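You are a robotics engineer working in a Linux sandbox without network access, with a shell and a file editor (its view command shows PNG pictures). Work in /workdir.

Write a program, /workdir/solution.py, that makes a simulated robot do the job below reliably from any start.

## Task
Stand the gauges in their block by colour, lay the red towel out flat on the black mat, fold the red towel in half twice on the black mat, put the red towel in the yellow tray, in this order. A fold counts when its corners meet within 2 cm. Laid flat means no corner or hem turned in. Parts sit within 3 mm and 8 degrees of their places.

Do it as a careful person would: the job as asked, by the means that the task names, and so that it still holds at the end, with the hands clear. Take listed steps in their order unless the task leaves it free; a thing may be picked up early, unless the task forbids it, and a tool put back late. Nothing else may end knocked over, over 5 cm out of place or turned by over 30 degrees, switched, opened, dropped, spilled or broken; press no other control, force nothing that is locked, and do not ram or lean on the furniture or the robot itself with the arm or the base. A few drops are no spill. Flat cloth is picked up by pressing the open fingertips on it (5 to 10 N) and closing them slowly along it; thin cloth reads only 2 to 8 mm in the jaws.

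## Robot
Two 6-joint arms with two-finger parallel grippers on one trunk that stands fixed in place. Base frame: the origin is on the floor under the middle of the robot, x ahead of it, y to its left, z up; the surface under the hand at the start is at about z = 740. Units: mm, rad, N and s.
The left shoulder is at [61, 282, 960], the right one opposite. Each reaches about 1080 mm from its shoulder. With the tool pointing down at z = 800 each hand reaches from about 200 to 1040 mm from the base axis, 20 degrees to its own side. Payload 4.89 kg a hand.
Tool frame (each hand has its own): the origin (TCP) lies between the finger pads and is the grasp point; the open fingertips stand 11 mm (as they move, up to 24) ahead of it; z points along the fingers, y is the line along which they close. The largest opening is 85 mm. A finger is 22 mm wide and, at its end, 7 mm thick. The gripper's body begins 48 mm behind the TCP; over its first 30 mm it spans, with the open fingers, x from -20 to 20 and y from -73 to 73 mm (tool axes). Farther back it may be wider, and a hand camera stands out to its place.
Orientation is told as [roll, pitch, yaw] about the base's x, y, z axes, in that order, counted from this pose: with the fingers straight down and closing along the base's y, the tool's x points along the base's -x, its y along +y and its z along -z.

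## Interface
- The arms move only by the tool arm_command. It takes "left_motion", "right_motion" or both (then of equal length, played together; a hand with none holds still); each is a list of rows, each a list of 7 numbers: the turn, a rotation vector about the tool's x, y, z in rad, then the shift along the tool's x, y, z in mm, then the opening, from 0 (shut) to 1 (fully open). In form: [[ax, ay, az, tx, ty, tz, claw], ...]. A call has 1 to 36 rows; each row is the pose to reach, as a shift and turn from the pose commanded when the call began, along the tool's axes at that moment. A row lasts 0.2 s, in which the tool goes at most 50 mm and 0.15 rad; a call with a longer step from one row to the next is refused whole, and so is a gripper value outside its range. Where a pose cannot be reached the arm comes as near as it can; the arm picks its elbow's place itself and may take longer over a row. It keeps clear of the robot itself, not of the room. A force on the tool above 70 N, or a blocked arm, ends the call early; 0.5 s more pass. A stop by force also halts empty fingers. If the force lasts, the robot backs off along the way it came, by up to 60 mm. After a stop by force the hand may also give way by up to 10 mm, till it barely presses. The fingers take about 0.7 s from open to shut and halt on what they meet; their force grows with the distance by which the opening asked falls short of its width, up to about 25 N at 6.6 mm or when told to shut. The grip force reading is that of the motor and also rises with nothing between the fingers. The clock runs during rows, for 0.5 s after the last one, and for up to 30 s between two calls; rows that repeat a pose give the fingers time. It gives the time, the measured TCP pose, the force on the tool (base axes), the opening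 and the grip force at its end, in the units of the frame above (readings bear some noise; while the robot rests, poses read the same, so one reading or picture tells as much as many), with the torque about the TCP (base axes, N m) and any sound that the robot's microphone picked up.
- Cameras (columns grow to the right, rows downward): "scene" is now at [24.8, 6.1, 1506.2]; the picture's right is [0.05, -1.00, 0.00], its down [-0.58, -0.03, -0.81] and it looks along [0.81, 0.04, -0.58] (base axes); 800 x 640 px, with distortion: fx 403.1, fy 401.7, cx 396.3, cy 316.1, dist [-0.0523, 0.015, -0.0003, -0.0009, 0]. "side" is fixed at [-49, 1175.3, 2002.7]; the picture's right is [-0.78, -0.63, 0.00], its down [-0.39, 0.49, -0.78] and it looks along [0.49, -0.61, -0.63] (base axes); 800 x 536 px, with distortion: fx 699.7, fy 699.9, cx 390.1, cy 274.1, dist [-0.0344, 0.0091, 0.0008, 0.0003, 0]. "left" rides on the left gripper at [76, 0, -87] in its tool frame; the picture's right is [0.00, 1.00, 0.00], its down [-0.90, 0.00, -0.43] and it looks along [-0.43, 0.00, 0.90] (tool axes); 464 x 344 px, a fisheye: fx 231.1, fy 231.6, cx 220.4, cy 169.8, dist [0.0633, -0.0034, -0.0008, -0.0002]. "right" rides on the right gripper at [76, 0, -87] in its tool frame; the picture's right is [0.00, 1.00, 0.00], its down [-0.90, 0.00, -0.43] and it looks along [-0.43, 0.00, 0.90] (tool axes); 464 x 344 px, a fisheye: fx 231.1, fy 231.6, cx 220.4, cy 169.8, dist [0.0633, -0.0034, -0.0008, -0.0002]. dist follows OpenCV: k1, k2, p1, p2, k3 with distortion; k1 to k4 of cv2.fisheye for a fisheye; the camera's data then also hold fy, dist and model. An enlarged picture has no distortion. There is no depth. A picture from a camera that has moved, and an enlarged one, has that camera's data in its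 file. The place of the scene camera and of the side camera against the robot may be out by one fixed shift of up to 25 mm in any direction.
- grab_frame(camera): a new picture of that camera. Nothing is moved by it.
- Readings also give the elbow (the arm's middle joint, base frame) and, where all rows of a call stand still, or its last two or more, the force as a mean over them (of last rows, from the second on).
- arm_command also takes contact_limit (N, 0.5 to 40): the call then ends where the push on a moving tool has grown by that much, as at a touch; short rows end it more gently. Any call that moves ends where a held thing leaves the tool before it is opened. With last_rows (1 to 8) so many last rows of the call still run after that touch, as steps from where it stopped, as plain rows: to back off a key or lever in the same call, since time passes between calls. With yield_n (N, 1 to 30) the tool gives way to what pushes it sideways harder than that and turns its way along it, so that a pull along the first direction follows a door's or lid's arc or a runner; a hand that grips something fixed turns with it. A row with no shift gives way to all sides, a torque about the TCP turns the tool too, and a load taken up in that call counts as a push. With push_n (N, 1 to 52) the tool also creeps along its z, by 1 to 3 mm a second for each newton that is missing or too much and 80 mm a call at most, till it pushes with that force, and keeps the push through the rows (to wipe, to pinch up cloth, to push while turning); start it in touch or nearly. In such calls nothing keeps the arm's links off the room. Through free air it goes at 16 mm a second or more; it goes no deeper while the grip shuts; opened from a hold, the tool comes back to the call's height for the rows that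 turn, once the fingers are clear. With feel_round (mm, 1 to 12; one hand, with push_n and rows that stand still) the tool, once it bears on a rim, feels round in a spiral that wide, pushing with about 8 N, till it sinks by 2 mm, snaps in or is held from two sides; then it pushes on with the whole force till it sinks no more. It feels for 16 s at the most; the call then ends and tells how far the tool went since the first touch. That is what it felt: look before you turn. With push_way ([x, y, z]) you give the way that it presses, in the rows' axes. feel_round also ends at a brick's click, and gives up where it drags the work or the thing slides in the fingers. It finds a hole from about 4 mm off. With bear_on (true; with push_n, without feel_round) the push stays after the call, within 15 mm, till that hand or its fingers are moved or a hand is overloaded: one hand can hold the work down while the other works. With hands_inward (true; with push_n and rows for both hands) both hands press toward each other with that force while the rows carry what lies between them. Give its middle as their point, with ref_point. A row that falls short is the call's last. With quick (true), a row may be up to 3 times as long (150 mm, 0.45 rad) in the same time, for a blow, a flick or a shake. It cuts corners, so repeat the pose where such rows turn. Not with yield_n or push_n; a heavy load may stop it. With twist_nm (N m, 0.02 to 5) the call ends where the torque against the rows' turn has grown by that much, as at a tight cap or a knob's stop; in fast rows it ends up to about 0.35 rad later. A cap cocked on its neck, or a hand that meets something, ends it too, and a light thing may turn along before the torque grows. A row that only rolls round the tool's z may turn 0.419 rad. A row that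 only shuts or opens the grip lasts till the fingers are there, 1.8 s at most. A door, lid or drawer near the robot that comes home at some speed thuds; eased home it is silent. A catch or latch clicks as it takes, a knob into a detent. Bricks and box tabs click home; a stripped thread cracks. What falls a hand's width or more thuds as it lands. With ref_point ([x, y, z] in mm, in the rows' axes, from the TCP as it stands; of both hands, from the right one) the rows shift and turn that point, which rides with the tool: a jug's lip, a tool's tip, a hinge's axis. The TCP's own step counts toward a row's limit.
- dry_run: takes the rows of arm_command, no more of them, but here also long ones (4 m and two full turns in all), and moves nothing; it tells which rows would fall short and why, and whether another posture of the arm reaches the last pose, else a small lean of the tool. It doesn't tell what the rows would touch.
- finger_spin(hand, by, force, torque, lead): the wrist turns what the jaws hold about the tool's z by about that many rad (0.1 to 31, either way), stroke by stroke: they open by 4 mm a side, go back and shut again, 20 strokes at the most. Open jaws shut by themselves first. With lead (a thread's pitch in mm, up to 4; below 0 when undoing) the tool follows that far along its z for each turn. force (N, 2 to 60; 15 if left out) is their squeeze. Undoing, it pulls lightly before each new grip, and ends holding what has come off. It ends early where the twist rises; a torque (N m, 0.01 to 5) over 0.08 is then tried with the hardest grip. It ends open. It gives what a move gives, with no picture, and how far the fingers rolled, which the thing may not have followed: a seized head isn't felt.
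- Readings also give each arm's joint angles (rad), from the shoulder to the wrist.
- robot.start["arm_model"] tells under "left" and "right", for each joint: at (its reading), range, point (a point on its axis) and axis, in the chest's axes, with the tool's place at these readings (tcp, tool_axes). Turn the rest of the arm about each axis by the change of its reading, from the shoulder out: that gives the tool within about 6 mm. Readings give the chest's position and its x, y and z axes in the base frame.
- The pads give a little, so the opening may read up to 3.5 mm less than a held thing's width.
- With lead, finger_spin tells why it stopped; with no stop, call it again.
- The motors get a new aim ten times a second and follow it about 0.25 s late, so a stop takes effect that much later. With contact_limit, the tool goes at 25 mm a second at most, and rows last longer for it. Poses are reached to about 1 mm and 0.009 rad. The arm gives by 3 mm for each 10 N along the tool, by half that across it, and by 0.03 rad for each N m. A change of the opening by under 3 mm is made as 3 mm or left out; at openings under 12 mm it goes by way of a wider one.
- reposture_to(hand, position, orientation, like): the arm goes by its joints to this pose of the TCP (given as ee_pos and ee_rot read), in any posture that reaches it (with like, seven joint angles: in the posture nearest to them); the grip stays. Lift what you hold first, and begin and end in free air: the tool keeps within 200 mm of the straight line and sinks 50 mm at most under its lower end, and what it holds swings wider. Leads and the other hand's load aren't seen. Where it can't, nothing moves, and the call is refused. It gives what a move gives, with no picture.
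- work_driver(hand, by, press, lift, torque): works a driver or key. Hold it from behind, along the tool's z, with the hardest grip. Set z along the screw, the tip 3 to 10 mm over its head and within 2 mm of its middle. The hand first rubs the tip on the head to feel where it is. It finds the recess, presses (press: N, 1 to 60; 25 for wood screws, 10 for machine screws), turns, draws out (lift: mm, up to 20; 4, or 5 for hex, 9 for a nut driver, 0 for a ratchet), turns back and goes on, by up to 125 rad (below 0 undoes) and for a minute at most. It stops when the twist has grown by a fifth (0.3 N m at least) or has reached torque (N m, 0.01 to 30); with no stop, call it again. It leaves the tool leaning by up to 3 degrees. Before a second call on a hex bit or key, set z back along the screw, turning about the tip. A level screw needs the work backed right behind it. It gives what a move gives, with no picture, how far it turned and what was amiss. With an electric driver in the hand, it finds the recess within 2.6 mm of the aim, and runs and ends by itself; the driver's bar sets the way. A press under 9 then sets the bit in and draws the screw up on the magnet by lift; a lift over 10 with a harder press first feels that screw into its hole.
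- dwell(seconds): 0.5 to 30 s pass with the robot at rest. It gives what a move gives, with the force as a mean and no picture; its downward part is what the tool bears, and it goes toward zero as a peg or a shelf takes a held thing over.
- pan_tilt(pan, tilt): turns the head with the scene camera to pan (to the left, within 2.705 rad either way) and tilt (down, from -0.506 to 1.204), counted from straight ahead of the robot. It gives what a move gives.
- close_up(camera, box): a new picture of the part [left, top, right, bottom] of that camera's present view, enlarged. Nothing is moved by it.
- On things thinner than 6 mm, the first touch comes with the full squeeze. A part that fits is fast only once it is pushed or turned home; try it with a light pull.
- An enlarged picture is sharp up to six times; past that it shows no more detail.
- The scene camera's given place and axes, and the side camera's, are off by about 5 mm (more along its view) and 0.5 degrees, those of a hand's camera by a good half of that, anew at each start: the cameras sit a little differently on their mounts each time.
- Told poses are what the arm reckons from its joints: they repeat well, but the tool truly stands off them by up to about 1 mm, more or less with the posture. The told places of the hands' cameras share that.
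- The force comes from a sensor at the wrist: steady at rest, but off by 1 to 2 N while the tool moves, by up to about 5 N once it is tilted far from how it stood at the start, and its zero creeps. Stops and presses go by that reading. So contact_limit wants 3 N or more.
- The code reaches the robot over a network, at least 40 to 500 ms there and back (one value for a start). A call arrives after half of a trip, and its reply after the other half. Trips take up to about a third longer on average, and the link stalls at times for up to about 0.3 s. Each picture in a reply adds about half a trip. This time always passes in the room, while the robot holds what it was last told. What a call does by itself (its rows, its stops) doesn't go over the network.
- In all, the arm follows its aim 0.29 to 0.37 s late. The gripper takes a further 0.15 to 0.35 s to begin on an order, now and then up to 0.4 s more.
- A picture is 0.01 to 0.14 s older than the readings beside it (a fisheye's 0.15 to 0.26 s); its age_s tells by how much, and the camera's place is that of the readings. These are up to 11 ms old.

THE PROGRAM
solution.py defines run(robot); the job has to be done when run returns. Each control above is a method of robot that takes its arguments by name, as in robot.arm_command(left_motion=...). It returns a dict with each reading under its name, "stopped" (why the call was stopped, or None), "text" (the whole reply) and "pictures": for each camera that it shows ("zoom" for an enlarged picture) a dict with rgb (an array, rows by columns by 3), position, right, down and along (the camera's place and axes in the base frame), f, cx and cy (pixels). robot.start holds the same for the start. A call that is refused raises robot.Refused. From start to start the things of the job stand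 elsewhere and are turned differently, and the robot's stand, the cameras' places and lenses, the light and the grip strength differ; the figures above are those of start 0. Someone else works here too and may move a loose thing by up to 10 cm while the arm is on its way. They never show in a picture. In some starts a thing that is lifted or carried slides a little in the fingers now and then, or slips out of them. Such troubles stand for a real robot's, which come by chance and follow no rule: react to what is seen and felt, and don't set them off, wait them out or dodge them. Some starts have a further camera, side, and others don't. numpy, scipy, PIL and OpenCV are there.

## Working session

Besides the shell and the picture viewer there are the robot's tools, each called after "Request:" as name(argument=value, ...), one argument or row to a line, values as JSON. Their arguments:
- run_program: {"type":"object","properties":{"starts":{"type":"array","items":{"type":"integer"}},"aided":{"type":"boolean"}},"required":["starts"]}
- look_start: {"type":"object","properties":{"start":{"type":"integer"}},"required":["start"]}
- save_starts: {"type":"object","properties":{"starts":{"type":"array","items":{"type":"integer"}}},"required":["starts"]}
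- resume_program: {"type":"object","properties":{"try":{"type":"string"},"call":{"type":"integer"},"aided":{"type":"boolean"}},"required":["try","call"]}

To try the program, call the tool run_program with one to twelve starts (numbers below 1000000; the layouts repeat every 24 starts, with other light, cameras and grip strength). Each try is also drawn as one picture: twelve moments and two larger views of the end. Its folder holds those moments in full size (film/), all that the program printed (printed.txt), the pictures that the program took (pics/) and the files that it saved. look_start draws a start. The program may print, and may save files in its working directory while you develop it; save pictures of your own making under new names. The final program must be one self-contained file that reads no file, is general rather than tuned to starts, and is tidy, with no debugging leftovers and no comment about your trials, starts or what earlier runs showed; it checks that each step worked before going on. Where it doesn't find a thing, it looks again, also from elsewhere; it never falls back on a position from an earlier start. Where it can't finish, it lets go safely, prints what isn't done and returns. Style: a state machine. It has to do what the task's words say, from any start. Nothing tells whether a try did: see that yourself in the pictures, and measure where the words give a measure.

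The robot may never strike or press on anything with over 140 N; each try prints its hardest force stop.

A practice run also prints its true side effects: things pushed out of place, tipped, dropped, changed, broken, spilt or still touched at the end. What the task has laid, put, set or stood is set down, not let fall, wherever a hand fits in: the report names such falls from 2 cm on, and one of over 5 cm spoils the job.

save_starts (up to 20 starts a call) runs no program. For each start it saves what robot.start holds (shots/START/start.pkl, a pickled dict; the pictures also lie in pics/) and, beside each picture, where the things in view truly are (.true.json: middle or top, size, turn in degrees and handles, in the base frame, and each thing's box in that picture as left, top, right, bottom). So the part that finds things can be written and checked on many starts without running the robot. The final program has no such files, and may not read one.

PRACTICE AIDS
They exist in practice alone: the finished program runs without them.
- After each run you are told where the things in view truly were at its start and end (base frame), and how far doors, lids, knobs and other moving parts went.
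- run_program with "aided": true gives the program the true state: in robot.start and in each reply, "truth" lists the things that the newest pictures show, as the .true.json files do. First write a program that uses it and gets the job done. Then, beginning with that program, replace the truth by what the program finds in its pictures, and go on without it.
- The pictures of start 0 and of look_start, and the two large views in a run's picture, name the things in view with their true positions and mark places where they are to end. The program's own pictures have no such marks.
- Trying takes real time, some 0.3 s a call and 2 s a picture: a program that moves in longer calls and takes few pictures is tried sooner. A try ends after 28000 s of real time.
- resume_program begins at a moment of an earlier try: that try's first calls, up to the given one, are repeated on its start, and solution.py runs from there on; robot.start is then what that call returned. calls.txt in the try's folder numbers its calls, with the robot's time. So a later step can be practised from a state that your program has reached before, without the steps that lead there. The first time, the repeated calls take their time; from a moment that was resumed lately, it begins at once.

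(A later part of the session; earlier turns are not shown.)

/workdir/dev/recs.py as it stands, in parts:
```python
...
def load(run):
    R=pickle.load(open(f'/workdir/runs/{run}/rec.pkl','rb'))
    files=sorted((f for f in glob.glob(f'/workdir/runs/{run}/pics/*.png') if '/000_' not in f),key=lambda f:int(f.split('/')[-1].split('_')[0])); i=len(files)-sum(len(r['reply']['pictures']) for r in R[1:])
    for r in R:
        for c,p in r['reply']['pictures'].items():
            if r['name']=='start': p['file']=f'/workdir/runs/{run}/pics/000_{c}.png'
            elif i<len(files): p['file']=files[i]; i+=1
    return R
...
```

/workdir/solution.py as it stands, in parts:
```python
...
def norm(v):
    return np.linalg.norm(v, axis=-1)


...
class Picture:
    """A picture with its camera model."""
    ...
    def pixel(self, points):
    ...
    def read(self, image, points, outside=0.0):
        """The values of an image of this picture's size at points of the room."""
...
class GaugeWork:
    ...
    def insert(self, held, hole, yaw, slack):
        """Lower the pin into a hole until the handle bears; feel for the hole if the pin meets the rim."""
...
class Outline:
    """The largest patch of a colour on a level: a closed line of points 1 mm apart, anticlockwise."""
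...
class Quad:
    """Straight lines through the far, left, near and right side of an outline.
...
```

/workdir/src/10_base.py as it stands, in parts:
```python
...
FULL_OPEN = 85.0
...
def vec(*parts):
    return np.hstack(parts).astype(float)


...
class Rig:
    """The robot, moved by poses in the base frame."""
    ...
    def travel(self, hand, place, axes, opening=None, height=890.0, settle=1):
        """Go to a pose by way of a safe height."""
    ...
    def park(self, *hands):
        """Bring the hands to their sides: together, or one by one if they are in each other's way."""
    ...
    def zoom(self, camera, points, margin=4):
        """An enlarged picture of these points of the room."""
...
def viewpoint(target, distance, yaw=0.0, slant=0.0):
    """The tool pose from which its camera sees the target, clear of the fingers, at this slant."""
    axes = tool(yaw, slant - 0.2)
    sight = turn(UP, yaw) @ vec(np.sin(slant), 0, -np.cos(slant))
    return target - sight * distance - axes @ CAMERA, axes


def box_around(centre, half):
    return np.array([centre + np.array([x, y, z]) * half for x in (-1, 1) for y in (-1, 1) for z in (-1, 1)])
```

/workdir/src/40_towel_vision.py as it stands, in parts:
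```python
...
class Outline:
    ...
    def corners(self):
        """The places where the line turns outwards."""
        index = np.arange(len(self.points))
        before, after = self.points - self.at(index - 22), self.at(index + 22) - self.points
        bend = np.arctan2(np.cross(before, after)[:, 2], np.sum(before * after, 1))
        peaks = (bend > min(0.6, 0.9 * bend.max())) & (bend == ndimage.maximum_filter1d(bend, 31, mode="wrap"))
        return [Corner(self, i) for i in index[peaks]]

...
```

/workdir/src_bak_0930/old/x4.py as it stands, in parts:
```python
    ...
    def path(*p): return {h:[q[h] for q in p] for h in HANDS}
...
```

```bash
cd /workdir; sed -n 1655,2170p solution.py
```

```text
    def best_hem(self, outline, sideways=False):
        """Two clean corners within reach with a straight hem between them, and the side on which the towel lies.

        With sideways it is a hem by which the towel comes to lie a quarter turn round.
        """
        corners, hems = outline.corners(), []
        for a, b in itertools.permutations(corners, 2):
            length, along = norm(b.place - a.place), unit(b.place - a.place)
            run = (b.index - a.index) % len(outline.points)
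            if not 0.8 * TOWEL_SIDE < length < 1.07 * TOWEL_SIDE or run > 1.2 * length:
                continue
            inward = np.cross(UP, along)
            flaw = ((a.flaw + b.flaw) / 2 + abs(length - TOWEL_SIDE + 8) / 30
                    + outline.line(a.index + 10, a.index + run - 10)[2] / 10
                    + (norm(a.sides[0] - along) + norm(b.sides[1] + along)) / 0.7)
            ends = [copy.copy(a), copy.copy(b)]
            ends[0].inward, ends[1].inward = unit(inward + along), unit(inward - along)
            for body, pair in ((1, ends), (-1, ends[::-1])):
                crossed = along[1] * body + 1
                if outline.area < 0.6 * TOWEL_SIDE ** 2 and (body < 0 or crossed > 0.3):
                    continue
                if sideways and crossed < 0.6:
                    continue
                if flaw > 4.1 or crossed > 1.25:
                    continue
                grips = [self.corner_grip(hand, corner, 0, body) for hand, corner in zip(HANDS, pair)]
                if all(grips) and wrist_gap(grips) > WRIST_ROOM:
                    hems.append((flaw + crossed / 3 + sideways * (2 * (body < 0) + along[0]), pair, body))
        return min(hems, key=lambda hem: hem[0])[1:] if hems else None

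    def take_hem(self, pair, body):
        self.rig.park("left")
        grips = {hand: self.corner_grip(hand, corner, self.misses, body) for hand, corner in zip(HANDS, pair)}
        self.caught(all(grips.values()) and self.pinch(grips))

    def swing_across(self):
        """Swing a hem that was taken lengthwise most of the way round, so that the arms stay apart."""
        left, right = self.tips("left"), self.tips("right")
        middle, half, angle = (left + right) / 2, (left - right) / 2, wrap(np.pi / 2 - heading(left - right))
        if abs(angle) > 0.6:
            shift = vec(780, self.mat[1], 1000) - middle
            self.carry(self.rig.rows({hand: [
                (*fingertips_at(hand, middle + shift * share + turn(UP, angle * share) @ half * SIDE[hand],
                                self.yaw[hand] + angle * share), None)
                for share in (0.15, 0.3, 0.45, 0.6)] for hand in HANDS}, 35))

    def stretch(self, body, untwist):
        """Hang the towel from the held hem and draw that taut; returns the share of the towel that shows."""
        rig, top = self.rig, vec(780, self.mat[1], 1100)
        for hand in HANDS:
            self.yaw[hand] = heading(AHEAD * body - LEFT * SIDE[hand]) + self.twist[hand]
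        self.yaw["right"] += untwist
        self.sweep(215, top[1], [top[::2]], 35)
        rig.move({hand: [(rig.aim[hand][0] + LEFT * SIDE[hand] * 52, None, None)] for hand in HANDS},
                 step=3, contact_limit=3)
        area = hanging_area(rig.zoom("scene", box_around(top - UP * 170, vec(0, 220, 200))), top)
        return area

    def lay_out(self, body):
        """Stretch the held hem, turning a twist out of it, and draw the towel onto the mat; returns the outline."""
        x, y = self.mat[:2]
        self.move_tips({hand: [vec(self.tips(hand)[:2], 880)] for hand in HANDS})
        self.swing_across()
        areas = {}
        for untwist in (0.0, -np.pi / 2, np.pi / 2):
            areas[untwist] = self.stretch(body, untwist)
            if not 0.42 < max(areas.values()) < 0.8:
                break
        if max(areas.values()) > areas[untwist] + 0.02:
            self.stretch(body, max(areas, key=areas.get))
        span = self.tips("left")[1] - self.tips("right")[1] - 5
        first = x + (160 if body > 0 else -215)
        self.sweep(span, y, [(first - body * along, z) for along, z in (
            (0, 1090), (0, 1090), (0, 1045), (45, 1024), (130, 950), (250, 828), (310, 774), (360, 760))])
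        self.release(*HANDS)
        self.pulls, self.touched = 0, np.zeros(4, int)
        return self.watch_mat(vec(first - body * 215, y))

    # -- smoothing

    def is_flat(self, quad):
        return (quad.outline.whole and quad.outline.area > 0.975 * TOWEL_SIDE ** 2
                and quad.lengths.min() > TOWEL_SIDE - 9 and quad.bulge < 9 and norm(quad.gaps).max() < 7.5)

    def is_placed(self, quad):
        return (abs(quad.yaw) < 0.3 and abs(quad.corners - self.mat)[:, :2].max() < MAT_HALF - 4
                and quad.centre[0] < self.mat[0] + 25)

    def can_smooth(self, quad):
        """Whether drawing the towel to and fro along the mat may be enough to flatten it."""
        missing = abs(quad.missing() @ turn(UP, quad.yaw))
        return (quad.outline.area > 0.84 * TOWEL_SIDE ** 2 and abs(quad.yaw) < 0.25
                and self.pulls < (6 if self.is_flat(quad) else 4) and abs(quad.centre - self.mat)[1] < 70
                and missing[:, 0].max() < 60 and missing[:, 1].max() < np.interp(self.pulls, (0, 1, 3), (40, 25, 16)))

    def smooth(self, quad):
        """Press on two corners and draw the towel over the mat, which turns out what lies under it."""
        onwards = quad.centre[0] < self.mat[0] - 15
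        goal = self.mat + AHEAD * (-8 if self.is_flat(quad) else 14 if onwards else -40)
        length = np.clip(abs(goal - quad.centre)[0], 30, 100)
        shift = vec(length if onwards else -length, np.clip((goal - quad.centre)[1], -length / 4, length / 4), 0)
        swing = turn(UP, -np.clip(quad.yaw, -length / 900, length / 900))
        ends = quad.corners[[0, 3] if onwards else [1, 2]] - quad.gaps[[0, 3] if onwards else [1, 2]]
        spread = unit(ends[0] - ends[1]) * np.clip((TOWEL_SIDE - norm(ends[0] - ends[1])) / 2, 1, 10)
        starts = ends + unit(quad.centre - ends) * 27
        stops = quad.centre + shift + (starts - quad.centre) @ swing.T + [spread, -spread]
        self.pulls += 1
        self.rub(dict(zip(HANDS, zip(starts, stops))))
        return self.watch_mat(quad.centre + shift)

    def is_open(self, quad):
        """Whether nothing but the tips of the corners can be amiss."""
        return quad.outline.area > 0.965 * TOWEL_SIDE ** 2 and quad.lengths.min() > TOWEL_SIDE - 10

    def blunt_corners(self, quad):
        """The corners of an open towel whose tips may stand up or be turned in, and have not been seen to."""
        gaps = norm(quad.gaps)
        return [k for k in range(4) if self.is_open(quad) and 30 > gaps[k] > (6.0, 7.5, 99.0)[self.touched[k]]
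                and quad.corners[k, 0] > self.edge + 15]

    def turn_out(self, quad):
        """Brush blunt corners outwards and press them flat."""
        strokes = {}
        for k in self.blunt_corners(quad):
            corner, inward = quad.corners[k], unit(quad.centre - quad.corners[k])
            if HANDS[k // 2] not in strokes:
                strokes[HANDS[k // 2]] = (corner + inward * 70, corner + inward * 13)
                self.touched[k] += 1
        self.rig.park(*(hand for hand in HANDS if hand not in strokes))
        self.rub(strokes, brush=True)
        return self.watch_mat(quad.centre)

    def curl(self, quad):
        """How far the tip of the far right corner stands up, which shows only from the side.

        That corner gets to hang over the table's edge, where a curled tip would be folded in.
        """
        middle = quad.corners[3] + unit(quad.centre - quad.corners[3]) * 40
        self.rig.travel("right", *viewpoint(middle, 300, 1.1, 0.8), FULL_OPEN, settle=2)
        view = self.rig.zoom("right", box_around(middle, vec(95, 95, 0)))
        tip = Quad(Outline(view, "towel", middle[:2] - 90, middle[:2] + 90))
        return norm(tip.gaps[3])

    # -- folding

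    def fold_once(self, quad):
        """Lift the middles of the side hems, so that the halves hang together, and lay them on the mat.

        They are laid askew, with the right corners over the table's edge. The right hand keeps its hold.
        """
        sides = dict(zip(HANDS, (quad.side(1), quad.side(3))))
        across = unit(sides["left"][0] - sides["right"][0])
        self.caught(self.pinch({hand: (middle - across * SIDE[hand] * 22, heading(-across * SIDE[hand]), 46.0)
                                for hand, (middle, _) in sides.items()}, 3.0))
        span = norm(self.tips("left") - self.tips("right")) - 1
        self.move_tips({hand: [vec(self.tips(hand)[:2], 925)] for hand in HANDS}, 25)
        self.yaw = {hand: FOLD_YAW - SIDE[hand] * np.pi / 2 for hand in HANDS}
        corner = vec(self.edge - OVERHANG, np.clip(self.mat[1] - 150, -200, -50), MAT_TOP)
        first = corner + FOLD_AXES @ (HALF_BELOW_GRIP - FOLD_COURSE[-1][0], TOWEL_SIDE / 2, 0)
        self.move_tips({hand: [first + FOLD_AXES @ (along, SIDE[hand] * span / 2, up) for along, up in FOLD_COURSE]
                        for hand in HANDS}, 25, 2)
        self.release("left")
        return self.watch("left", corner + FOLD_AXES @ (60, 205, 0), 205)

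    def hem_corners(self, outline):
        """Where the hems of the towel that is folded once meet its left and its right side."""
        origin = self.tips("right") * [1, 1, 0]
        points, normals = (outline.points - origin) @ FOLD_AXES, outline.normals @ FOLD_AXES
        hem = (normals[:, 0] < -0.9) & (outline.points[:, 0] > self.edge + 4) & (points[:, 0] < -80)
        band = abs(points[:, 0] + HALF_BELOW_GRIP - 52) < 14
        if hem.sum() < 60:
            raise Retry("the hems are not in clear view")
        line = np.polyfit(points[hem, 1], points[hem, 0], 1)
        ends = [np.median(points[band & (normals[:, 1] * SIDE[hand] > 0.7), 1]) for hand in HANDS]
        return np.array([origin + FOLD_AXES @ (np.polyval(line, end), end, MAT_TOP) for end in ends])

    def is_folded_once(self, outline, strict):
        """Whether the halves cover each other: one that lies askew makes the towel wider at its hems."""
        corners = self.hem_corners(outline)
        lengths = ((self.tips("right") - corners) @ FOLD_AXES)[:, 0]
        excess = norm(corners[0] - corners[1]) - TOWEL_SIDE
        uneven, askew = (11, 4.2) if strict else (14, 11)
        return abs(lengths - HALF_BELOW_GRIP - 4).max() < uneven and -12 < excess < askew

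    def draw_onto_table(self):
        """Draw the once folded towel clear of the table's edge and let go, so that its upper hem can be taken."""
        self.yaw["right"] -= FOLD_YAW / 2
        self.move_tips({"right": [self.tips("right") + way(FOLD_YAW * 0.7) * (OVERHANG + 50)]}, 10, 2)
        self.release("right")

    def clamp_corners(self, y):
        """Close the left hand's fingers, from above and below, on the corners that hang over the table's edge."""
        rig, opening = self.rig, 70.0
        x = self.edge - 60
        rig.move({"left": [(vec(x, y + 200, 960), None, None), (vec(x, y + 120, 900), LEVEL_TOOL, opening),
                           (vec(x, y, 790), None, None), (vec(x, y, MAT_TOP), None, None)]}, step=40, settle=2)
        goal = vec(self.edge - 4 - tip_ahead(0), y, MAT_TOP)
        rig.go("left", goal, LEVEL_TOOL, step=8, settle=2)
        if norm(rig.measured("left")[0] - goal) > 3:
            raise Retry("a hand did not get to the towel")
        rig.move({"left": [(None, None, opening * share) for share in vec(np.linspace(1, 0, 7)[1:], 0, 0, 0)]})
        return rig.width("left") > 1.7

    def clamp_pose(self, spot, angle):
        """The pose that holds the clamped corners at a spot, turned over by an angle and tipped clear of the table."""
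        turned = turn(FOLD_AXES[:, 0], -angle) @ LEVEL_TOOL
        for pitch in np.arange(0, 1.2, 0.03):
            axes = turn(unit(np.cross(UP, turned[:, 2])), pitch) @ turned
            place = spot - axes[:, 2] * tip_ahead(0)
            points = hand_points(RUB_OPENING) @ axes.T + place
            if np.all((points[:, 2] > MAT_TOP + 5) | (points[:, 0] < self.edge - 3)):
                break
        return place, axes, None

    def fold_again(self, outline):
        """Turn the right end, held by its corners and its crease, over onto the left end."""
        rig, corners, across = self.rig, self.hem_corners(outline), FOLD_AXES[:, 1]
        self.caught(self.clamp_corners(corners[1, 1] + 6))
        held = np.array([rig.measured("left")[0] + AHEAD * tip_ahead(0), self.tips("right")])
        held[:, 2] = MAT_TOP
        ways = 2 * ((corners.mean(0) - held) @ across)[:, None] * across - FLIP_SHORTFALL
        paths = {hand: [] for hand in HANDS}
        for share, up, angle in FLIP_COURSE:
            near, far = held + ways * share + UP * up
            paths["left"].append(self.clamp_pose(near, angle))
            paths["right"].append((*fingertips_at("right", far - UP * 6 * share, FOLD_YAW + np.pi / 2 - angle), None))
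        self.carry(rig.rows(paths, 20, 2))
        self.release("right", opening=30.0)
        rig.squeeze("left", RUB_OPENING)
        place, axes = rig.aim["left"]
        rig.move({"left": [(place - axes[:, 2] * 40, None, None)]}, step=5)
        return self.watch_mat(corners[0] + FOLD_AXES @ (82, -82, 0), 130)

    def is_folded_twice(self, quad, slack):
        """Whether this is the packet of four layers, with no pleat at the far end of its last crease."""
        return (abs(quad.outline.area / TOWEL_SIDE ** 2 - 0.26) < 0.035 * slack and quad.bulge < 20 * slack
                and abs(quad.lengths - TOWEL_SIDE / 2).max() < 24 * slack and norm(quad.gaps[0]) < 13 * slack ** 2)

    # -- the tray

    def watch_tray(self):
        """The tray's outline, seen by the left hand's camera, which stays clear of the right arm's way."""
        near = self.tray.centre
        sight = near - vec(860, self.mat[1] + 180, 1095)
        place, axes = viewpoint(near, norm(sight), heading(sight), np.arctan2(norm(sight[:2]), -sight[2]))
        if norm(self.rig.aim["left"][0] - place) > 30:
            self.rig.travel("left", place, axes, FULL_OPEN, settle=2)
        view = self.rig.zoom("left", box_around(near, vec(230, 230, 0)))
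        return Outline(view, "yellow", near[:2] - 290, near[:2] + 290, TRAY_LEVEL)

    def take_packet(self, quad):
        """Pinch the packet's closed corner from both sides."""
        out = unit(quad.corners[3] - quad.corners[1])
        inset, opening = PACKET_GRIPS[self.misses % len(PACKET_GRIPS)]
        corner = quad.corners[3] - quad.gaps[3] / 2
        self.caught(self.pinch({"right": (vec((corner - out * inset)[:2], MAT_TOP), heading(out), opening)}, 9.0))

    def course_to_tray(self):
        """Fingertip spots and yaws that draw the packet along its diagonal until it lies in the tray."""
        tray, out = self.tray, way(self.yaw["right"])
        first, last = self.tips("right") - out * TRAIL, tray.centre - tray.inward * 5
        diagonal = heading(tray.inward) - np.pi / 4
        final = way(diagonal + np.clip(wrap(heading(last - first) - diagonal), -0.08, 0.03))
        nearer = -way(heading(tray.inward) - np.clip(2 * (heading(tray.inward) - bearing_of("right", last)), 0, 0.7))
        while norm((last + final * TRAIL)[:2] - (60, -420)) > RIGHT_REACH:
            last = last + nearer
        bow, t = norm((last - first)[:2]) * 0.3, np.linspace(0, 1, 201)[:, None]
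        curve = ((1 - t) ** 3 * first + 3 * (1 - t) ** 2 * t * (first + out * bow)
                 + 3 * (1 - t) * t ** 2 * (last - final * bow * 1.5) + t ** 3 * last) * [1, 1, 0]
        course = []
        for middle, ahead in zip(curve[10::10], unit(np.gradient(curve, axis=0))[10::10]):
            spot, yaw = middle + ahead * TRAIL, heading(ahead)
            spot -= way(bearing_of("right", spot)) * max(0.0, norm(spot[:2] - (60, -420)) - RIGHT_REACH)
            spot[2] = MAT_TOP + min(np.interp(tray.spread(spot) - TRAY_HALF, (20, 75), (56, 20)),
                                    np.interp(norm(middle - curve[-1]), (0, 50, 140, 220), (20, 28, 44, 56)))
            for _ in range(15):
                place, axes = fingertips_at("right", spot, yaw)
                if tray.distance(hand_points(0.0) @ axes.T + place).min() > 9:
                    break
                spot = spot + UP * 2
            course.append((spot, yaw))
        return course

    def draw(self, course):
        self.carry(self.rig.rows({"right": [(*fingertips_at("right", *point), None) for point in course]}, 15, 2))
        self.yaw["right"] = course[-1][1]

    def stow(self, quad):
        """Take the packet by its closed corner and draw it over the rim into the tray."""
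        self.measure_tray(self.watch_tray())
        self.take_packet(quad)
        course = self.course_to_tray()
        outside = max(1, sum(self.tray.spread(spot) > TRAY_HALF for spot, _ in course))
        self.draw(course[:outside])
        course, seen = course[outside:], self.watch_tray()
        if self.tray.has_moved(seen):
            self.measure_tray(seen)
            course = self.course_to_tray()
        self.draw(course)
        self.release("right", opening=30.0)
        self.rig.park("left")
        return self.watch("right", self.tray.centre, 165)

    def is_stowed(self, outline):
        return self.tray.spread(outline.points).max() < TRAY_HALF + 12


# ---------------------------------------------------------------- the job

class Job:
    """A state machine: each state is a method that does one step, checks it and returns the next state."""

    STEPS = ("the gauges are not all standing in their block", "the towel has not been laid out flat",
             "the towel is not folded twice", "the towel is not in the tray")
    # Seconds after which the towel is not opened anew; as they run out, the checks ask for less.
    PATIENCE = 2100.0
    # The curl that a corner may have after the towel has been turned so many times.
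    CURL_LIMITS = (7.5, 8.5, 10.0, 10.0, np.inf)

    def __init__(self, robot):
        self.rig = Rig(robot)
        self.gauges, self.towel = GaugeWork(self.rig), TowelWork(self.rig)
        self.outline, self.body = None, 1
        self.done = self.hem_tries = self.turns = self.refolds = 0
        # For each state: how often it may be entered, and where to go on if it meets something unexpected.
        self.states = {
            self.find_places: (3, self.find_places),
            self.survey_gauges: (25, self.survey_gauges),
            self.move_gauge: (50, self.survey_gauges),
            self.check_gauges: (5, self.survey_gauges),
            self.find_towel: (40, self.find_towel),
            self.judge_towel: (150, self.find_towel),
            self.open_towel: (22, self.find_towel),
            self.lay_towel: (22, self.find_towel),
            self.smooth_towel: (70, self.find_towel),
            self.turn_out_corners: (40, self.find_towel),
            self.check_corner: (15, self.find_towel),
            self.turn_towel: (5, self.find_towel),
            self.fold_once: (10, self.find_towel),
            self.undo_fold: (10, self.find_towel),
            self.fold_again: (6, self.find_towel),
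            self.judge_packet: (12, self.find_towel),
            self.find_packet: (8, self.find_packet),
            self.stow_towel: (8, self.find_packet),
            self.check_tray: (6, self.find_packet)}

    def run(self):
        state, visits = self.find_places, dict.fromkeys(self.states, 0)
        while state is not None:
            limit, fallback = self.states[state]
            visits[state] += 1
            if visits[state] > limit:
                raise Failed(f"the step {state.__name__} keeps going wrong")
            try:
                state = state()
            except (Retry, ValueError, self.rig.robot.Refused):
                self.let_go()
                state = fallback

    def has_time(self, seconds):
        return self.rig.now["clock"] + seconds < self.PATIENCE

    def let_go(self):
        """Lower whatever the hands may hold until it rests, open them and lift them clear."""
        rig = self.rig
        rig.aim = {hand: rig.measured(hand) for hand in HANDS}
        shut = [hand for hand in HANDS if rig.opening[hand] == 0]
        high = [hand for hand in shut if rig.aim[hand][0][2] > 820]
        if high:
            shift = AHEAD * max(0.0, 730 - min(rig.aim[hand][0][0] for hand in high))
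            rig.move({hand: [(rig.aim[hand][0] + shift, None, None),
                             (vec((rig.aim[hand][0] + shift)[:2], min(rig.aim[hand][0][2], 880)), None, None)]
                      for hand in high}, step=30)
        if shut:
            rig.move({hand: [(vec(rig.aim[hand][0][:2], TABLE + 42 - 30 * (rig.width(hand) > 13)), None, None)]
                      for hand in shut}, step=5, contact_limit=4)
            rig.move({hand: [(None, None, min(FULL_OPEN, rig.width(hand) + 36))] for hand in shut}, settle=6)
        low = [hand for hand in HANDS if rig.aim[hand][0][2] < 850]
        if low:
            backs = {hand: rig.aim[hand][0] - rig.aim[hand][1][:, 2] * 45 for hand in low}
            rig.move({hand: [(back, None, None), (vec(back[:2], 890), None, None)] for hand, back in backs.items()},
                     step=20)

    # -- the gauges

    def find_places(self):
        rig, towel = self.rig, self.towel
        rig.park(*HANDS)
        rig.call("pan_tilt", pan=0.0, tilt=0.72)
        rig.balance("scene", rig.look("scene"), (620, -500), (1050, 550))
        self.gauges.find_block()
        towel.find_mat()
        towel.find_tray()
        towel.obstacles["block"] = self.gauges.block
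        return self.survey_gauges

    def survey_gauges(self):
        self.gauges.survey()
        return self.move_gauge

    def move_gauge(self):
        gauge = self.gauges.choose()
        if gauge is None:
            return self.check_gauges
        self.gauges.handle(gauge)
        return self.move_gauge

    def check_gauges(self):
        if not self.gauges.check_block():
            return self.survey_gauges
        self.towel.obstacles.update(self.gauges.gauges)
        if self.gauges.stand:
            self.towel.obstacles["stand"] = self.gauges.stand
        self.done = 1
        return self.find_towel

    # -- the towel

    def find_towel(self):
        self.outline = self.towel.find_towel()
        return self.judge_towel

    def judge_towel(self):
        quad, self.done = Quad(self.outline), 1
        flat = self.towel.is_flat(quad)
        if self.towel.blunt_corners(quad):
            return self.turn_out_corners
        if flat and self.towel.is_placed(quad):
            self.done, self.hem_tries = 2, 0
            return self.check_corner
        return self.smooth_towel if self.towel.can_smooth(quad) else self.open_towel

    def open_towel(self):
        if not self.has_time(0):
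            raise Failed("the towel has taken too long")
        dog_eared = self.towel.touched.max() > 1
        hem = self.hem_tries < 3 and not dog_eared and self.towel.best_hem(self.outline)
        if hem:
            self.body, self.hem_tries = hem[1], self.hem_tries + 1
            self.towel.take_hem(*hem)
        else:
            self.towel.open_up(self.outline)
            self.body, self.hem_tries = 1, 0
        return self.lay_towel

    def lay_towel(self):
        self.outline = self.towel.lay_out(self.body)
        return self.judge_towel

    def smooth_towel(self):
        self.outline = self.towel.smooth(Quad(self.outline))
        return self.judge_towel

    def turn_out_corners(self):
        self.outline = self.towel.turn_out(Quad(self.outline))
        return self.judge_towel

    def check_corner(self):
        curled = self.has_time(200) and self.towel.curl(Quad(self.outline)) > self.CURL_LIMITS[self.turns]
        return self.turn_towel if curled else self.fold_once

    def turn_towel(self):
        self.turns += 1
        hem = self.towel.best_hem(self.outline, sideways=True)
        if not hem:
            return self.fold_once
        self.body = hem[1]
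        self.towel.take_hem(*hem)
        return self.lay_towel

    def fold_once(self):
        self.outline = self.towel.fold_once(Quad(self.outline))
        strict = self.refolds < 5 and self.has_time(600)
        return self.fold_again if self.towel.is_folded_once(self.outline, strict) else self.undo_fold

    def undo_fold(self):
        self.refolds += 1
        self.towel.draw_onto_table()
        return self.find_towel

    def fold_again(self):
        self.outline = self.towel.fold_again(self.outline)
        return self.judge_packet

    def judge_packet(self):
        slack = 2.2 if self.done == 3 else 1.0 if self.has_time(600) else 1.3
        if not self.towel.is_folded_twice(Quad(self.outline), slack):
            return self.judge_towel
        self.done = 3
        return self.stow_towel

    def find_packet(self):
        self.towel.find_tray()
        self.outline = self.towel.find_towel()
        return self.check_tray if self.towel.tray.spread(self.outline.middle) < TRAY_HALF else self.judge_packet

    def stow_towel(self):
        self.outline = self.towel.stow(Quad(self.outline))
        return self.check_tray

    def check_tray(self):
        if not self.towel.is_stowed(self.outline):
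            return self.find_towel
        self.rig.park(*HANDS)
        self.done = 4
        return None


def run(robot):
    job = Job(robot)
    try:
        job.run()
    except Failed as trouble:
        job.let_go()
        job.rig.park(*HANDS)
        print(f"Stopped, since {trouble}. Not done: {'; '.join(Job.STEPS[job.done:])}.")
```

```bash
cd /workdir; grep -n "TOWEL_SIDE =\|MAT_TOP =\|^class " solution.py; sed -n "$(grep -n '^class Picture\|^class View' solution.py | head -1 | cut -d: -f1),+75p" solution.py
```

```text
32:class Failed(Exception):
36:class Retry(Exception):
139:class Picture:
278:class Rig:
470:class Plate:
590:class Gauge:
748:class Grasp:
767:class GaugeWork:
1145:MAT_TOP = TABLE + 2.0
1150:TOWEL_SIDE = 328.0
1155:class Outline:
1214:class Corner:
1228:class Quad:
1308:class Tray:
1364:class ClothHands:
1535:class TowelWork(ClothHands):
1964:class Job:
class Picture:
    """A picture with its camera model."""

    def __init__(self, data):
        self.rgb = np.ascontiguousarray(data["rgb"])
        self.place = np.array(data["position"], float)
        axes = np.array([data["right"], data["down"], data["along"]], float).T
        u, _, vt = np.linalg.svd(axes)
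        self.axes = u @ vt
        self.focal = np.array([data["f"], data.get("fy", data["f"])], float)
        self.centre = np.array([data["cx"], data["cy"]], float)
        self.model = data.get("model") if data.get("dist") is not None else None
        self.dist = np.array(data["dist"], float) if self.model else None
        self.size = np.array(self.rgb.shape[1::-1])
        self.told = (self.place, self.axes)
        self.white = np.full(3, 140.0)
        self.fingers = np.zeros(self.rgb.shape[:2], np.float32)
        self.maps = {}

    def mount(self, offset):
        """Correct the told pose by a shift and a turn in the camera's own axes."""
        place, axes = self.told
        self.place = place + axes @ offset[:3]
        self.axes = axes @ Rotation.from_rotvec(offset[3:]).as_matrix()
        return self

    def mark_fingers(self, place, axes, width):
        """Note which pixels of a hand camera's picture show that hand's own fingers."""
        points = hand_points(width)
        for side in (1, -1):
            finger = points[(points[:, 1] * side > 0) & (points[:, 2] > -47)] * [1.1, 1.02, 1] + UP
            for part in (finger[finger[:, 2] > -12], finger[finger[:, 2] < 0]):
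                part = part @ axes.T + place
                part = part[unit(part - self.place) @ self.axes[:, 2] > 0.1]
                if len(part):
                    cv2.fillConvexPoly(self.fingers, cv2.convexHull(self.pixel(part).astype(np.int32)), 1.0)

    def pixel(self, points):
        x, y, z = np.moveaxis((np.asarray(points, float) - self.place) @ self.axes, -1, 0)
        if self.model == "fisheye":
            r = np.hypot(x, y) + 1e-9
            t = np.arctan2(r, z)
            scale = t * np.polyval(vec(self.dist[::-1], 1), t * t) / r
            u, v = x * scale, y * scale
        else:
            z = np.maximum(z, 1e-3)
            u, v = x / z, y / z
            if self.model:
                k1, k2, p1, p2, k3 = self.dist
                r2 = u * u + v * v
                s = 1 + r2 * (k1 + r2 * (k2 + r2 * k3))
                u, v = (u * s + 2 * p1 * u * v + p2 * (r2 + 2 * u * u),
                        v * s + p1 * (r2 + 2 * v * v) + 2 * p2 * u * v)
        return np.stack([u, v], -1) * self.focal + self.centre

    def ray(self, pixels):
        pixels = np.asarray(pixels, float)
        flat = (pixels.reshape(-1, 2) - self.centre) / self.focal
        if self.model == "fisheye":
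            bent = norm(flat) + 1e-9
            t = bent.copy()
            for _ in range(12):
                t = bent / np.polyval(vec(self.dist[::-1], 1), t * t)
            rays = np.c_[flat * (np.sin(t) / bent)[:, None], np.cos(t)]
        else:
            if self.model:
                flat = cv2.undistortPoints(flat[:, None], np.eye(3), self.dist)[:, 0]
            rays = unit(np.c_[flat, np.ones(len(flat))])
        return (rays @ self.axes.T).reshape(pixels.shape[:-1] + (3,))

    def shows(self, points, margin=0):
        at = self.pixel(points)
        return np.all((at >= margin) & (at <= self.size - 1 - margin), axis=-1)

    def read(self, image, points, outside=0.0):
        """The values of an image of this picture's size at points of the room."""
```

```bash
cd /workdir; cat > /tmp/q.py <<'E'
import sys,glob,json,numpy as np
sys.dont_write_bytecode=True
sys.path.insert(0,'/workdir')
import solution as S
from PIL import Image
mat={212:30,213:-20,214:30,215:30,216:30,217:-20,218:30,219:130,220:-20,221:-20,222:30,223:30}
for s,y in mat.items():
    f=sorted(glob.glob(f'runs/051_start{s}/pics/*_zoom.png'))[-7]
    d=json.load(open(f[:-3]+'json')); d['rgb']=np.asarray(Image.open(f).convert('RGB'))
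    v=S.Picture(d)
    o=S.Outline(v,'towel',np.array([850-240,y-240]),np.array([850+240,y+240]))
    q=S.Quad(o)
    print(s,'area %.3f'%(o.area/328**2),'len',q.lengths.round(0),'gaps',S.norm(q.gaps).round(1),'bulge %.1f'%q.bulge,'off mat centre %.0f'%abs(q.corners-[850,y,0])[:,:2].max())
E
python3 /tmp/q.py; grep -n "MAT_HALF =" solution.py
```

```text
212 area 1.003 len [327. 326. 328. 332.] gaps [5.5 1.4 4.  2.7] bulge 5.7 off mat centre 200
213 area 1.017 len [329. 331. 330. 329.] gaps [0.4 2.5 0.9 3.1] bulge 3.4 off mat centre 189
214 area 0.996 len [324. 327. 328. 331.] gaps [1.  4.5 5.  0.6] bulge 5.8 off mat centre 199
215 area 1.011 len [330. 329. 329. 327.] gaps [2.7 1.2 2.4 0.3] bulge 3.6 off mat centre 198
216 area 1.001 len [327. 329. 334. 322.] gaps [0.6 5.  1.9 1.7] bulge 4.5 off mat centre 196
217 area 1.022 len [334. 329. 328. 336.] gaps [4.2 2.5 6.1 3. ] bulge 5.4 off mat centre 197
218 area 1.025 len [331. 334. 330. 330.] gaps [5.5 1.3 1.8 3.7] bulge 3.1 off mat centre 177
219 area 1.005 len [332. 330. 324. 328.] gaps [5.8 5.  4.9 0.8] bulge 5.8 off mat centre 189
220 area 1.030 len [334. 333. 331. 330.] gaps [6.5 3.1 3.1 2.1] bulge 4.5 off mat centre 209
221 area 1.028 len [332. 330. 332. 332.] gaps [3.7 3.2 2.7 2.6] bulge 4.6 off mat centre 181
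222 area 1.016 len [333. 332. 328. 326.] gaps [3.9 3.2 1.7 0.6] bulge 3.7 off mat centre 195
223 area 1.029 len [330. 334. 331. 332.] gaps [2.6 1.  3.1 1.6] bulge 2.4 off mat centre 197
1146:MAT_HALF = 220.0
```

```bash
cd /workdir; cp solution.py solution_final.py; md5sum solution_final.py; sed -n 278,345p solution.py; grep -n "def viewpoint" -A12 solution.py; grep -n "def zoom" -A16 solution.py; grep -n "def travel" -A22 solution.py; grep -n close_up runs/051_start220/calls.txt | tail -8
```

```text
16098793fd7584e6f29ce38cded4c2ac  solution_final.py
class Rig:
    """The robot, moved by poses in the base frame."""

    def __init__(self, robot):
        self.robot = robot
        self.now = dict(robot.start)
        self.views = {name: Picture(data) for name, data in robot.start["pictures"].items()}
        self.seat = {name: np.zeros(6) for name in self.views}
        self.white = {name: np.full(3, 140.0) for name in self.views}
        self.aim = {h: self.measured(h) for h in HANDS}
        self.opening = {h: min(FULL_OPEN, self.width(h)) for h in HANDS}
        for hand in HANDS:
            self.balance(hand, self.views[hand], (600, -700), (1050, 700))

    def call(self, control, **arguments):
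        reply = getattr(self.robot, control)(**arguments)
        self.now.update({k: v for k, v in reply.items() if k != "pictures"})
        return reply

    def measured(self, hand):
        axes = Rotation.from_euler("xyz", self.now[hand + "_ee_rot"]).as_matrix() @ TOOL_DOWN
        return np.array(self.now[hand + "_ee_pos"], float), axes

    def width(self, hand):
        return float(self.now[hand + "_grip_width"])

    def force(self, hand):
        return np.array(self.now[hand + "_wrist_force"], float)

    def rows(self, paths, step, settle=0):
        """Cut paths of (place, axes, opening) into poses a row apart, in step for both hands."""
        last = {h: (*self.aim[h], self.opening[h]) for h in paths}
        poses = {h: [] for h in paths}
        for i in range(max(len(path) for path in paths.values())):
            goal, turns, count = {}, {}, 1
            for h, path in paths.items():
                given = path[min(i, len(path) - 1)]
                place, axes, opening = (old if new is None else new for old, new in zip(last[h], given))
                goal[h] = (place if given[0] is None else within_reach(h, place, axes), axes, opening)
                turns[h] = []
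                for place, axes, _ in (last[h], goal[h]):
                    yaw, swing = split(axes)
                    winding = arm_posture(h, place, axes)[0]
                    turns[h].append(vec(winding + wrap(yaw - winding), swing))
                change = turns[h][1] - turns[h][0]
                count = max(count, norm(goal[h][0] - last[h][0]) / step,
                            (abs(change[0]) + norm(change[1:])) / 0.145)
            count = int(np.ceil(count - 1e-6))
            for h in paths:
                (p0, _, w0), (p1, _, w1), (t0, t1) = last[h], goal[h], turns[h]
                for share in np.arange(1, count + 1) / count:
                    t = t0 + (t1 - t0) * share
                    poses[h].append((p0 + (p1 - p0) * share, turn(t[1:], 1) @ tool(t[0]),
                                     w0 + (w1 - w0) * share))
            last = goal
        return {h: p + p[-1:] * settle for h, p in poses.items()}

    def play(self, poses, **options):
        """Send poses as rows; stop at the first call that ends early."""
        total = len(next(iter(poses.values())))
        for first in range(0, total, 36):
            motions = {}
            for h, track in poses.items():
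                place, axes = self.aim[h]
                motions[h + "_motion"] = [
                    vec(turn_between(axes, a), axes.T @ (p - place),
                        np.clip(w / FULL_OPEN, 0, 1)).tolist()
                    for p, a, w in track[first:first + 36]]
444:def viewpoint(target, distance, yaw=0.0, slant=0.0):
445-    """The tool pose from which its camera sees the target, clear of the fingers, at this slant."""
446-    axes = tool(yaw, slant - 0.2)
447-    sight = turn(UP, yaw) @ vec(np.sin(slant), 0, -np.cos(slant))
448-    return target - sight * distance - axes @ CAMERA, axes
449-
450-
451-def box_around(centre, half):
452-    return np.array([centre + np.array([x, y, z]) * half for x in (-1, 1) for y in (-1, 1) for z in (-1, 1)])
453-
454-
455-# ---------------------------------------------------------------- seeing the gauge set
456-
405:    def zoom(self, camera, points, margin=4):
406-        """An enlarged picture of these points of the room."""
407-        lens = self.views[camera]
408-        if camera in HANDS:
409-            place, axes = self.measured(camera)
410-            lens.told = (place + axes @ CAMERA, axes @ CAMERA_AXES)
411-            lens.mount(self.seat[camera])
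412-        at = lens.pixel(points)
413-        low = np.clip(at.min(0) - margin, 0, lens.size - 41)
414-        high = np.clip(at.max(0) + margin, low + 40, lens.size - 1)
415-        box = [int(b) for b in vec(low, high)]
416-        return self.develop(camera, self.call("close_up", camera=camera, box=box)["pictures"]["zoom"])
417-
418-    def search(self, find, hands=HANDS[::-1]):
419-        """What find makes of the head's picture or, if it finds nothing there, of the hands' from above."""
420-        self.park(*HANDS)
421-        for camera in ("scene",) + hands:
369:    def travel(self, hand, place, axes, opening=None, height=890.0, settle=1):
370-        """Go to a pose by way of a safe height."""
371-        here = self.aim[hand][0]
372-        path = []
373-        if here[2] < height - 1:
374-            path += [(vec(here[:2], height), None, None)] * 2
375-        path.append((vec(place[:2], max(place[2], height)), axes, opening))
376-        if place[2] < height - 1:
377-            path += [HOLD, HOLD, (place, axes, opening)]
378-        return self.move({hand: path}, settle=settle)
379-
380-    def park(self, *hands):
381-        """Bring the hands to their sides: together, or one by one if they are in each other's way."""
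382-        for group, height in [(hands, 900)] + [([hand], 850) for hand in hands * 2]:
383-            paths = {}
384-            for hand in group:
385-                here, place = self.aim[hand][0], vec(490, SIDE[hand] * 590, 1020)
386-                if norm(here - place) > 10:
387-                    paths[hand] = [(vec(here[:2], max(here[2], height)), None, None), (place, tool(), None)]
388-            if paths:
389-                self.move(paths)
390-
391-    def squeeze(self, hand, opening, rows=5):
302:302 876.5 s close_up
308:308 892.1 s close_up
310:310 896.3 s close_up
319:319 933.9 s close_up
330:330 975.5 s close_up
332:332 980.3 s close_up
337:337 1005.7 s close_up
343:343 1024.3 s close_up
```

```bash
cd /workdir; cat > dev/peek_tail.py <<'E'


class Proxy:
    def __init__(self, robot):
        self.real = robot
        pics = {c: robot.grab_frame(camera=c)["pictures"][c] for c in ("scene", "left", "right")}
        self.start = dict(robot.dwell(seconds=0.5))
        self.start["pictures"] = pics

    def __getattr__(self, name):
        return getattr(self.real, name)


def run(robot):
    rig = Rig(Proxy(robot))
    rig.park("left")
    for spot, yaw, slant in PEEKS:
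        spot = vec(*spot, 745)
        hand = "right" if yaw > 0 else "left"
        rig.park("left" if hand == "right" else "right")
        rig.travel(hand, *viewpoint(spot, 300, yaw, slant), FULL_OPEN, settle=2)
        rig.zoom(hand, box_around(spot, vec(60, 60, 15)))
E
python3 - <<'E'
import sys,glob,json,numpy as np
sys.dont_write_bytecode=True
sys.path.insert(0,'/workdir')
import solution_final as S
from PIL import Image
for s,y in ((216,30),(220,-20)):
    f=sorted(glob.glob(f'runs/051_start{s}/pics/*_zoom.png'))[-7]
    d=json.load(open(f[:-3]+'json')); d['rgb']=np.asarray(Image.open(f).convert('RGB'))
    q=S.Quad(S.Outline(S.Picture(d),'towel',np.array([850-240,y-240]),np.array([850+240,y+240])))
    print(s,q.corners.round(0).tolist())
E
```

```text
216 [[983.0, 187.0, 743.0], [654.0, 189.0, 743.0], [659.0, -145.0, 743.0], [981.0, -140.0, 743.0]]
220 [[1007.0, 139.0, 743.0], [675.0, 166.0, 743.0], [641.0, -163.0, 743.0], [969.0, -193.0, 743.0]]
```

```bash
cd /workdir; cat solution_final.py dev/peek_tail.py > solution.py; cat >> solution.py <<'E'


PEEKS = [((675, -135), 1.45, 0.95), ((675, -135), 0.7, 0.9)]
E
python3 -c "import ast;ast.parse(open('solution.py').read())"
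```

```text
(no output)
```

Request:
resume_program(
  try="051_start216",
  call=209,
  aided=true,
)

```text
start 216: the program ran to its end; ended at 473 s after 9 calls; force stops 0; side effects: none; picture: runs/052_start216/film.png
truly, at the start (base frame, mm): red pin gauge middle [699.0, 373.0, 751.0], turned -89.0 degrees; orange pin gauge middle [831.0, 287.0, 751.0], turned 4.0 degrees; yellow pin gauge middle [700.0, 322.0, 770.0], turned -101.0 degrees; green pin gauge middle [691.0, 480.0, 770.0], turned 111.0 degrees; blue pin gauge middle [637.0, 313.0, 770.0], turned -44.0 degrees; black pin gauge middle [809.0, 382.0, 774.0], turned -92.0 degrees; red towel middle [695.0, -354.0, 760.0], its own corners [[702.0, -393.0, 743.0], [715.0, -438.0, 763.0], [728.0, -441.0, 770.0], [660.0, -225.0, 741.0]], 26% lying open; black mat top [850.0, 30.0, 742.0], turned -90.0 degrees; towel tray top [999.0, -385.0, 744.0], turned -90.0 degrees; grey drip stand middle [782.0, 383.0, 752.0], turned -92.0 degrees
truly, at the end (base frame, mm): red pin gauge middle [947.0, 420.0, 779.0], turned 169.0 degrees; orange pin gauge middle [947.0, 369.0, 779.0], turned 152.0 degrees; yellow pin gauge middle [947.0, 319.0, 779.0], turned -88.0 degrees; green pin gauge middle [893.0, 419.0, 779.0], turned 97.0 degrees; blue pin gauge middle [894.0, 369.0, 779.0], turned -58.0 degrees; black pin gauge middle [894.0, 319.0, 779.0], turned -90.0 degrees; red towel middle [820.0, 27.0, 744.0], its own corners [[985.0, -133.0, 748.0], [986.0, 188.0, 745.0], [659.0, 186.0, 743.0], [664.0, -137.0, 743.0]], 98% lying open; black mat top [850.0, 30.0, 742.0], turned -90.0 degrees; towel tray top [999.0, -385.0, 744.0], turned -90.0 degrees; grey drip stand middle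 [782.0, 383.0, 752.0], turned -92.0 degrees
```

```bash
cd /workdir; cp solution_final.py solution.py; md5sum solution.py; ls -d runs/052*; ls runs/052*/pics | tail -8
```

```text
16098793fd7584e6f29ce38cded4c2ac  solution.py
runs/052_start216
253_left.json
253_left.png
254_right.json
254_right.png
258_zoom.json
258_zoom.png
260_zoom.json
260_zoom.png
```

```bash
cd /workdir; python3 - <<'E'
from PIL import Image
im=Image.new('RGB',(1400,700))
for i,f in enumerate(('258','260')):
    p=Image.open(f'runs/052_start216/pics/{f}_zoom.png').convert('RGB'); s=700/max(p.size)
    im.paste(p.resize((int(p.size[0]*s),int(p.size[1]*s)),Image.LANCZOS),(i*700,0))
im.save('/tmp/p.png')
E
```

```text
(no output)
```

View /tmp/p.png

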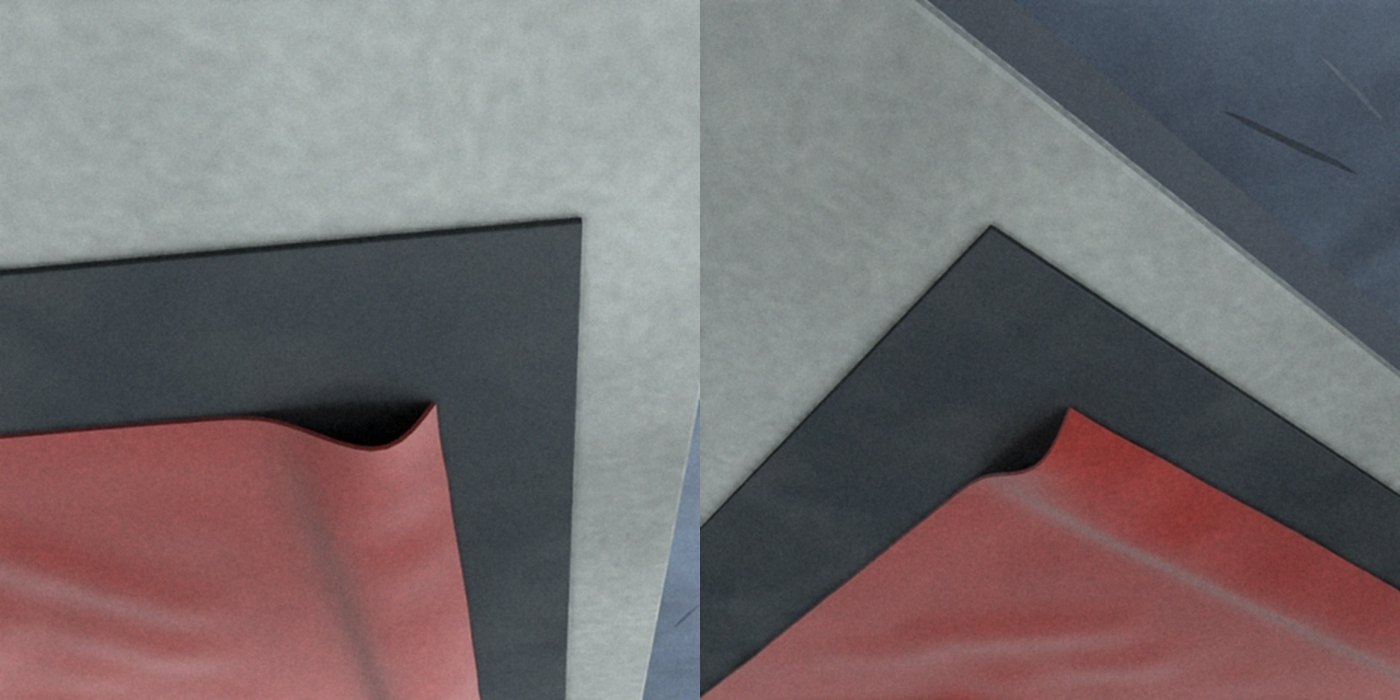

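```bash
cd /workdir; ls -l --time-style=full-iso runs/052_start216/solution.py; ls runs/051_start220/film; python3 - <<'E'
from PIL import Image, ImageDraw
import numpy as np, json, glob, sys
sys.dont_write_bytecode=True
import solution as S
im=Image.new('RGB',(1600,800)); dr=ImageDraw.Draw(im)
for r,(s,y) in enumerate(((212,30),(220,-20))):
    fs=sorted(glob.glob(f'runs/051_start{s}/pics/*_zoom.png'))
    for c,(i,k) in enumerate(((-8,0),(-7,0),(-7,3),(-5,None))):
        f=fs[i]; d=json.load(open(f[:-3]+'json')); p=Image.open(f).convert('RGB'); d['rgb']=np.asarray(p)
        v=S.Picture(d)
        o=S.Outline(v,'towel',np.array([850-330,y-260]),np.array([850+240,y+260]))
        if k is None:
            pt=o.points[np.argmax(o.points@np.array([-0.35,1,0]))]
        else: pt=S.Quad(o).corners[k]
        u=v.pixel(pt)
        a=np.asarray(p.crop((int(u[0]-35),int(u[1]-35),int(u[0]+35),int(u[1]+35))).resize((400,400),Image.BICUBIC)).astype(float)
        a=np.clip(a*1.7,0,255)
        im.paste(Image.fromarray(a.astype('uint8')),(c*400,r*400)); dr.text((c*400+3,r*400+3),f'{s} {f[-12:-9]} corner {k}',fill=(255,255,0))
im.save('/tmp/t.png')
E
python3 - <<'E'
import glob,os
from PIL import Image, ImageDraw
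for name,starts in (('a',(213,215,218,219)),('b',(220,221,222,223))):
    rows=[]
    for s in starts:
        sc=sorted(glob.glob(f'/workdir/runs/051_start{s}/pics/*_scene.png'))
        fs=sorted(glob.glob(f'/workdir/runs/051_start{s}/pics/*_zoom.png'))
        print(s,len(fs),[os.path.basename(x)[:3] for x in sc])
E
```

```text
-rw-r--r-- 1 agent agent 107193 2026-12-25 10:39:34.351427181 +0000 runs/052_start216/solution.py
00_0s.png
01_31s.png
02_71s.png
03_112s.png
04_179s.png
05_263s.png
06_367s.png
07_491s.png
08_669s.png
09_785s.png
10_888s.png
11_1028s.png
213 79 ['000', '003', '004', '022', '030', '287', '310']
215 66 ['000', '003', '004', '021', '028', '184', '195', '266', '290']
218 60 ['000', '003', '004', '021', '028', '205']
219 66 ['000', '003', '004', '021', '028', '215']
220 61 ['000', '003', '004', '021', '028', '199', '243', '325']
221 68 ['000', '003', '004', '021', '028', '209', '381']
222 55 ['000', '003', '004', '021', '028', '206']
223 83 ['000', '003', '004', '021', '028', '308']
```

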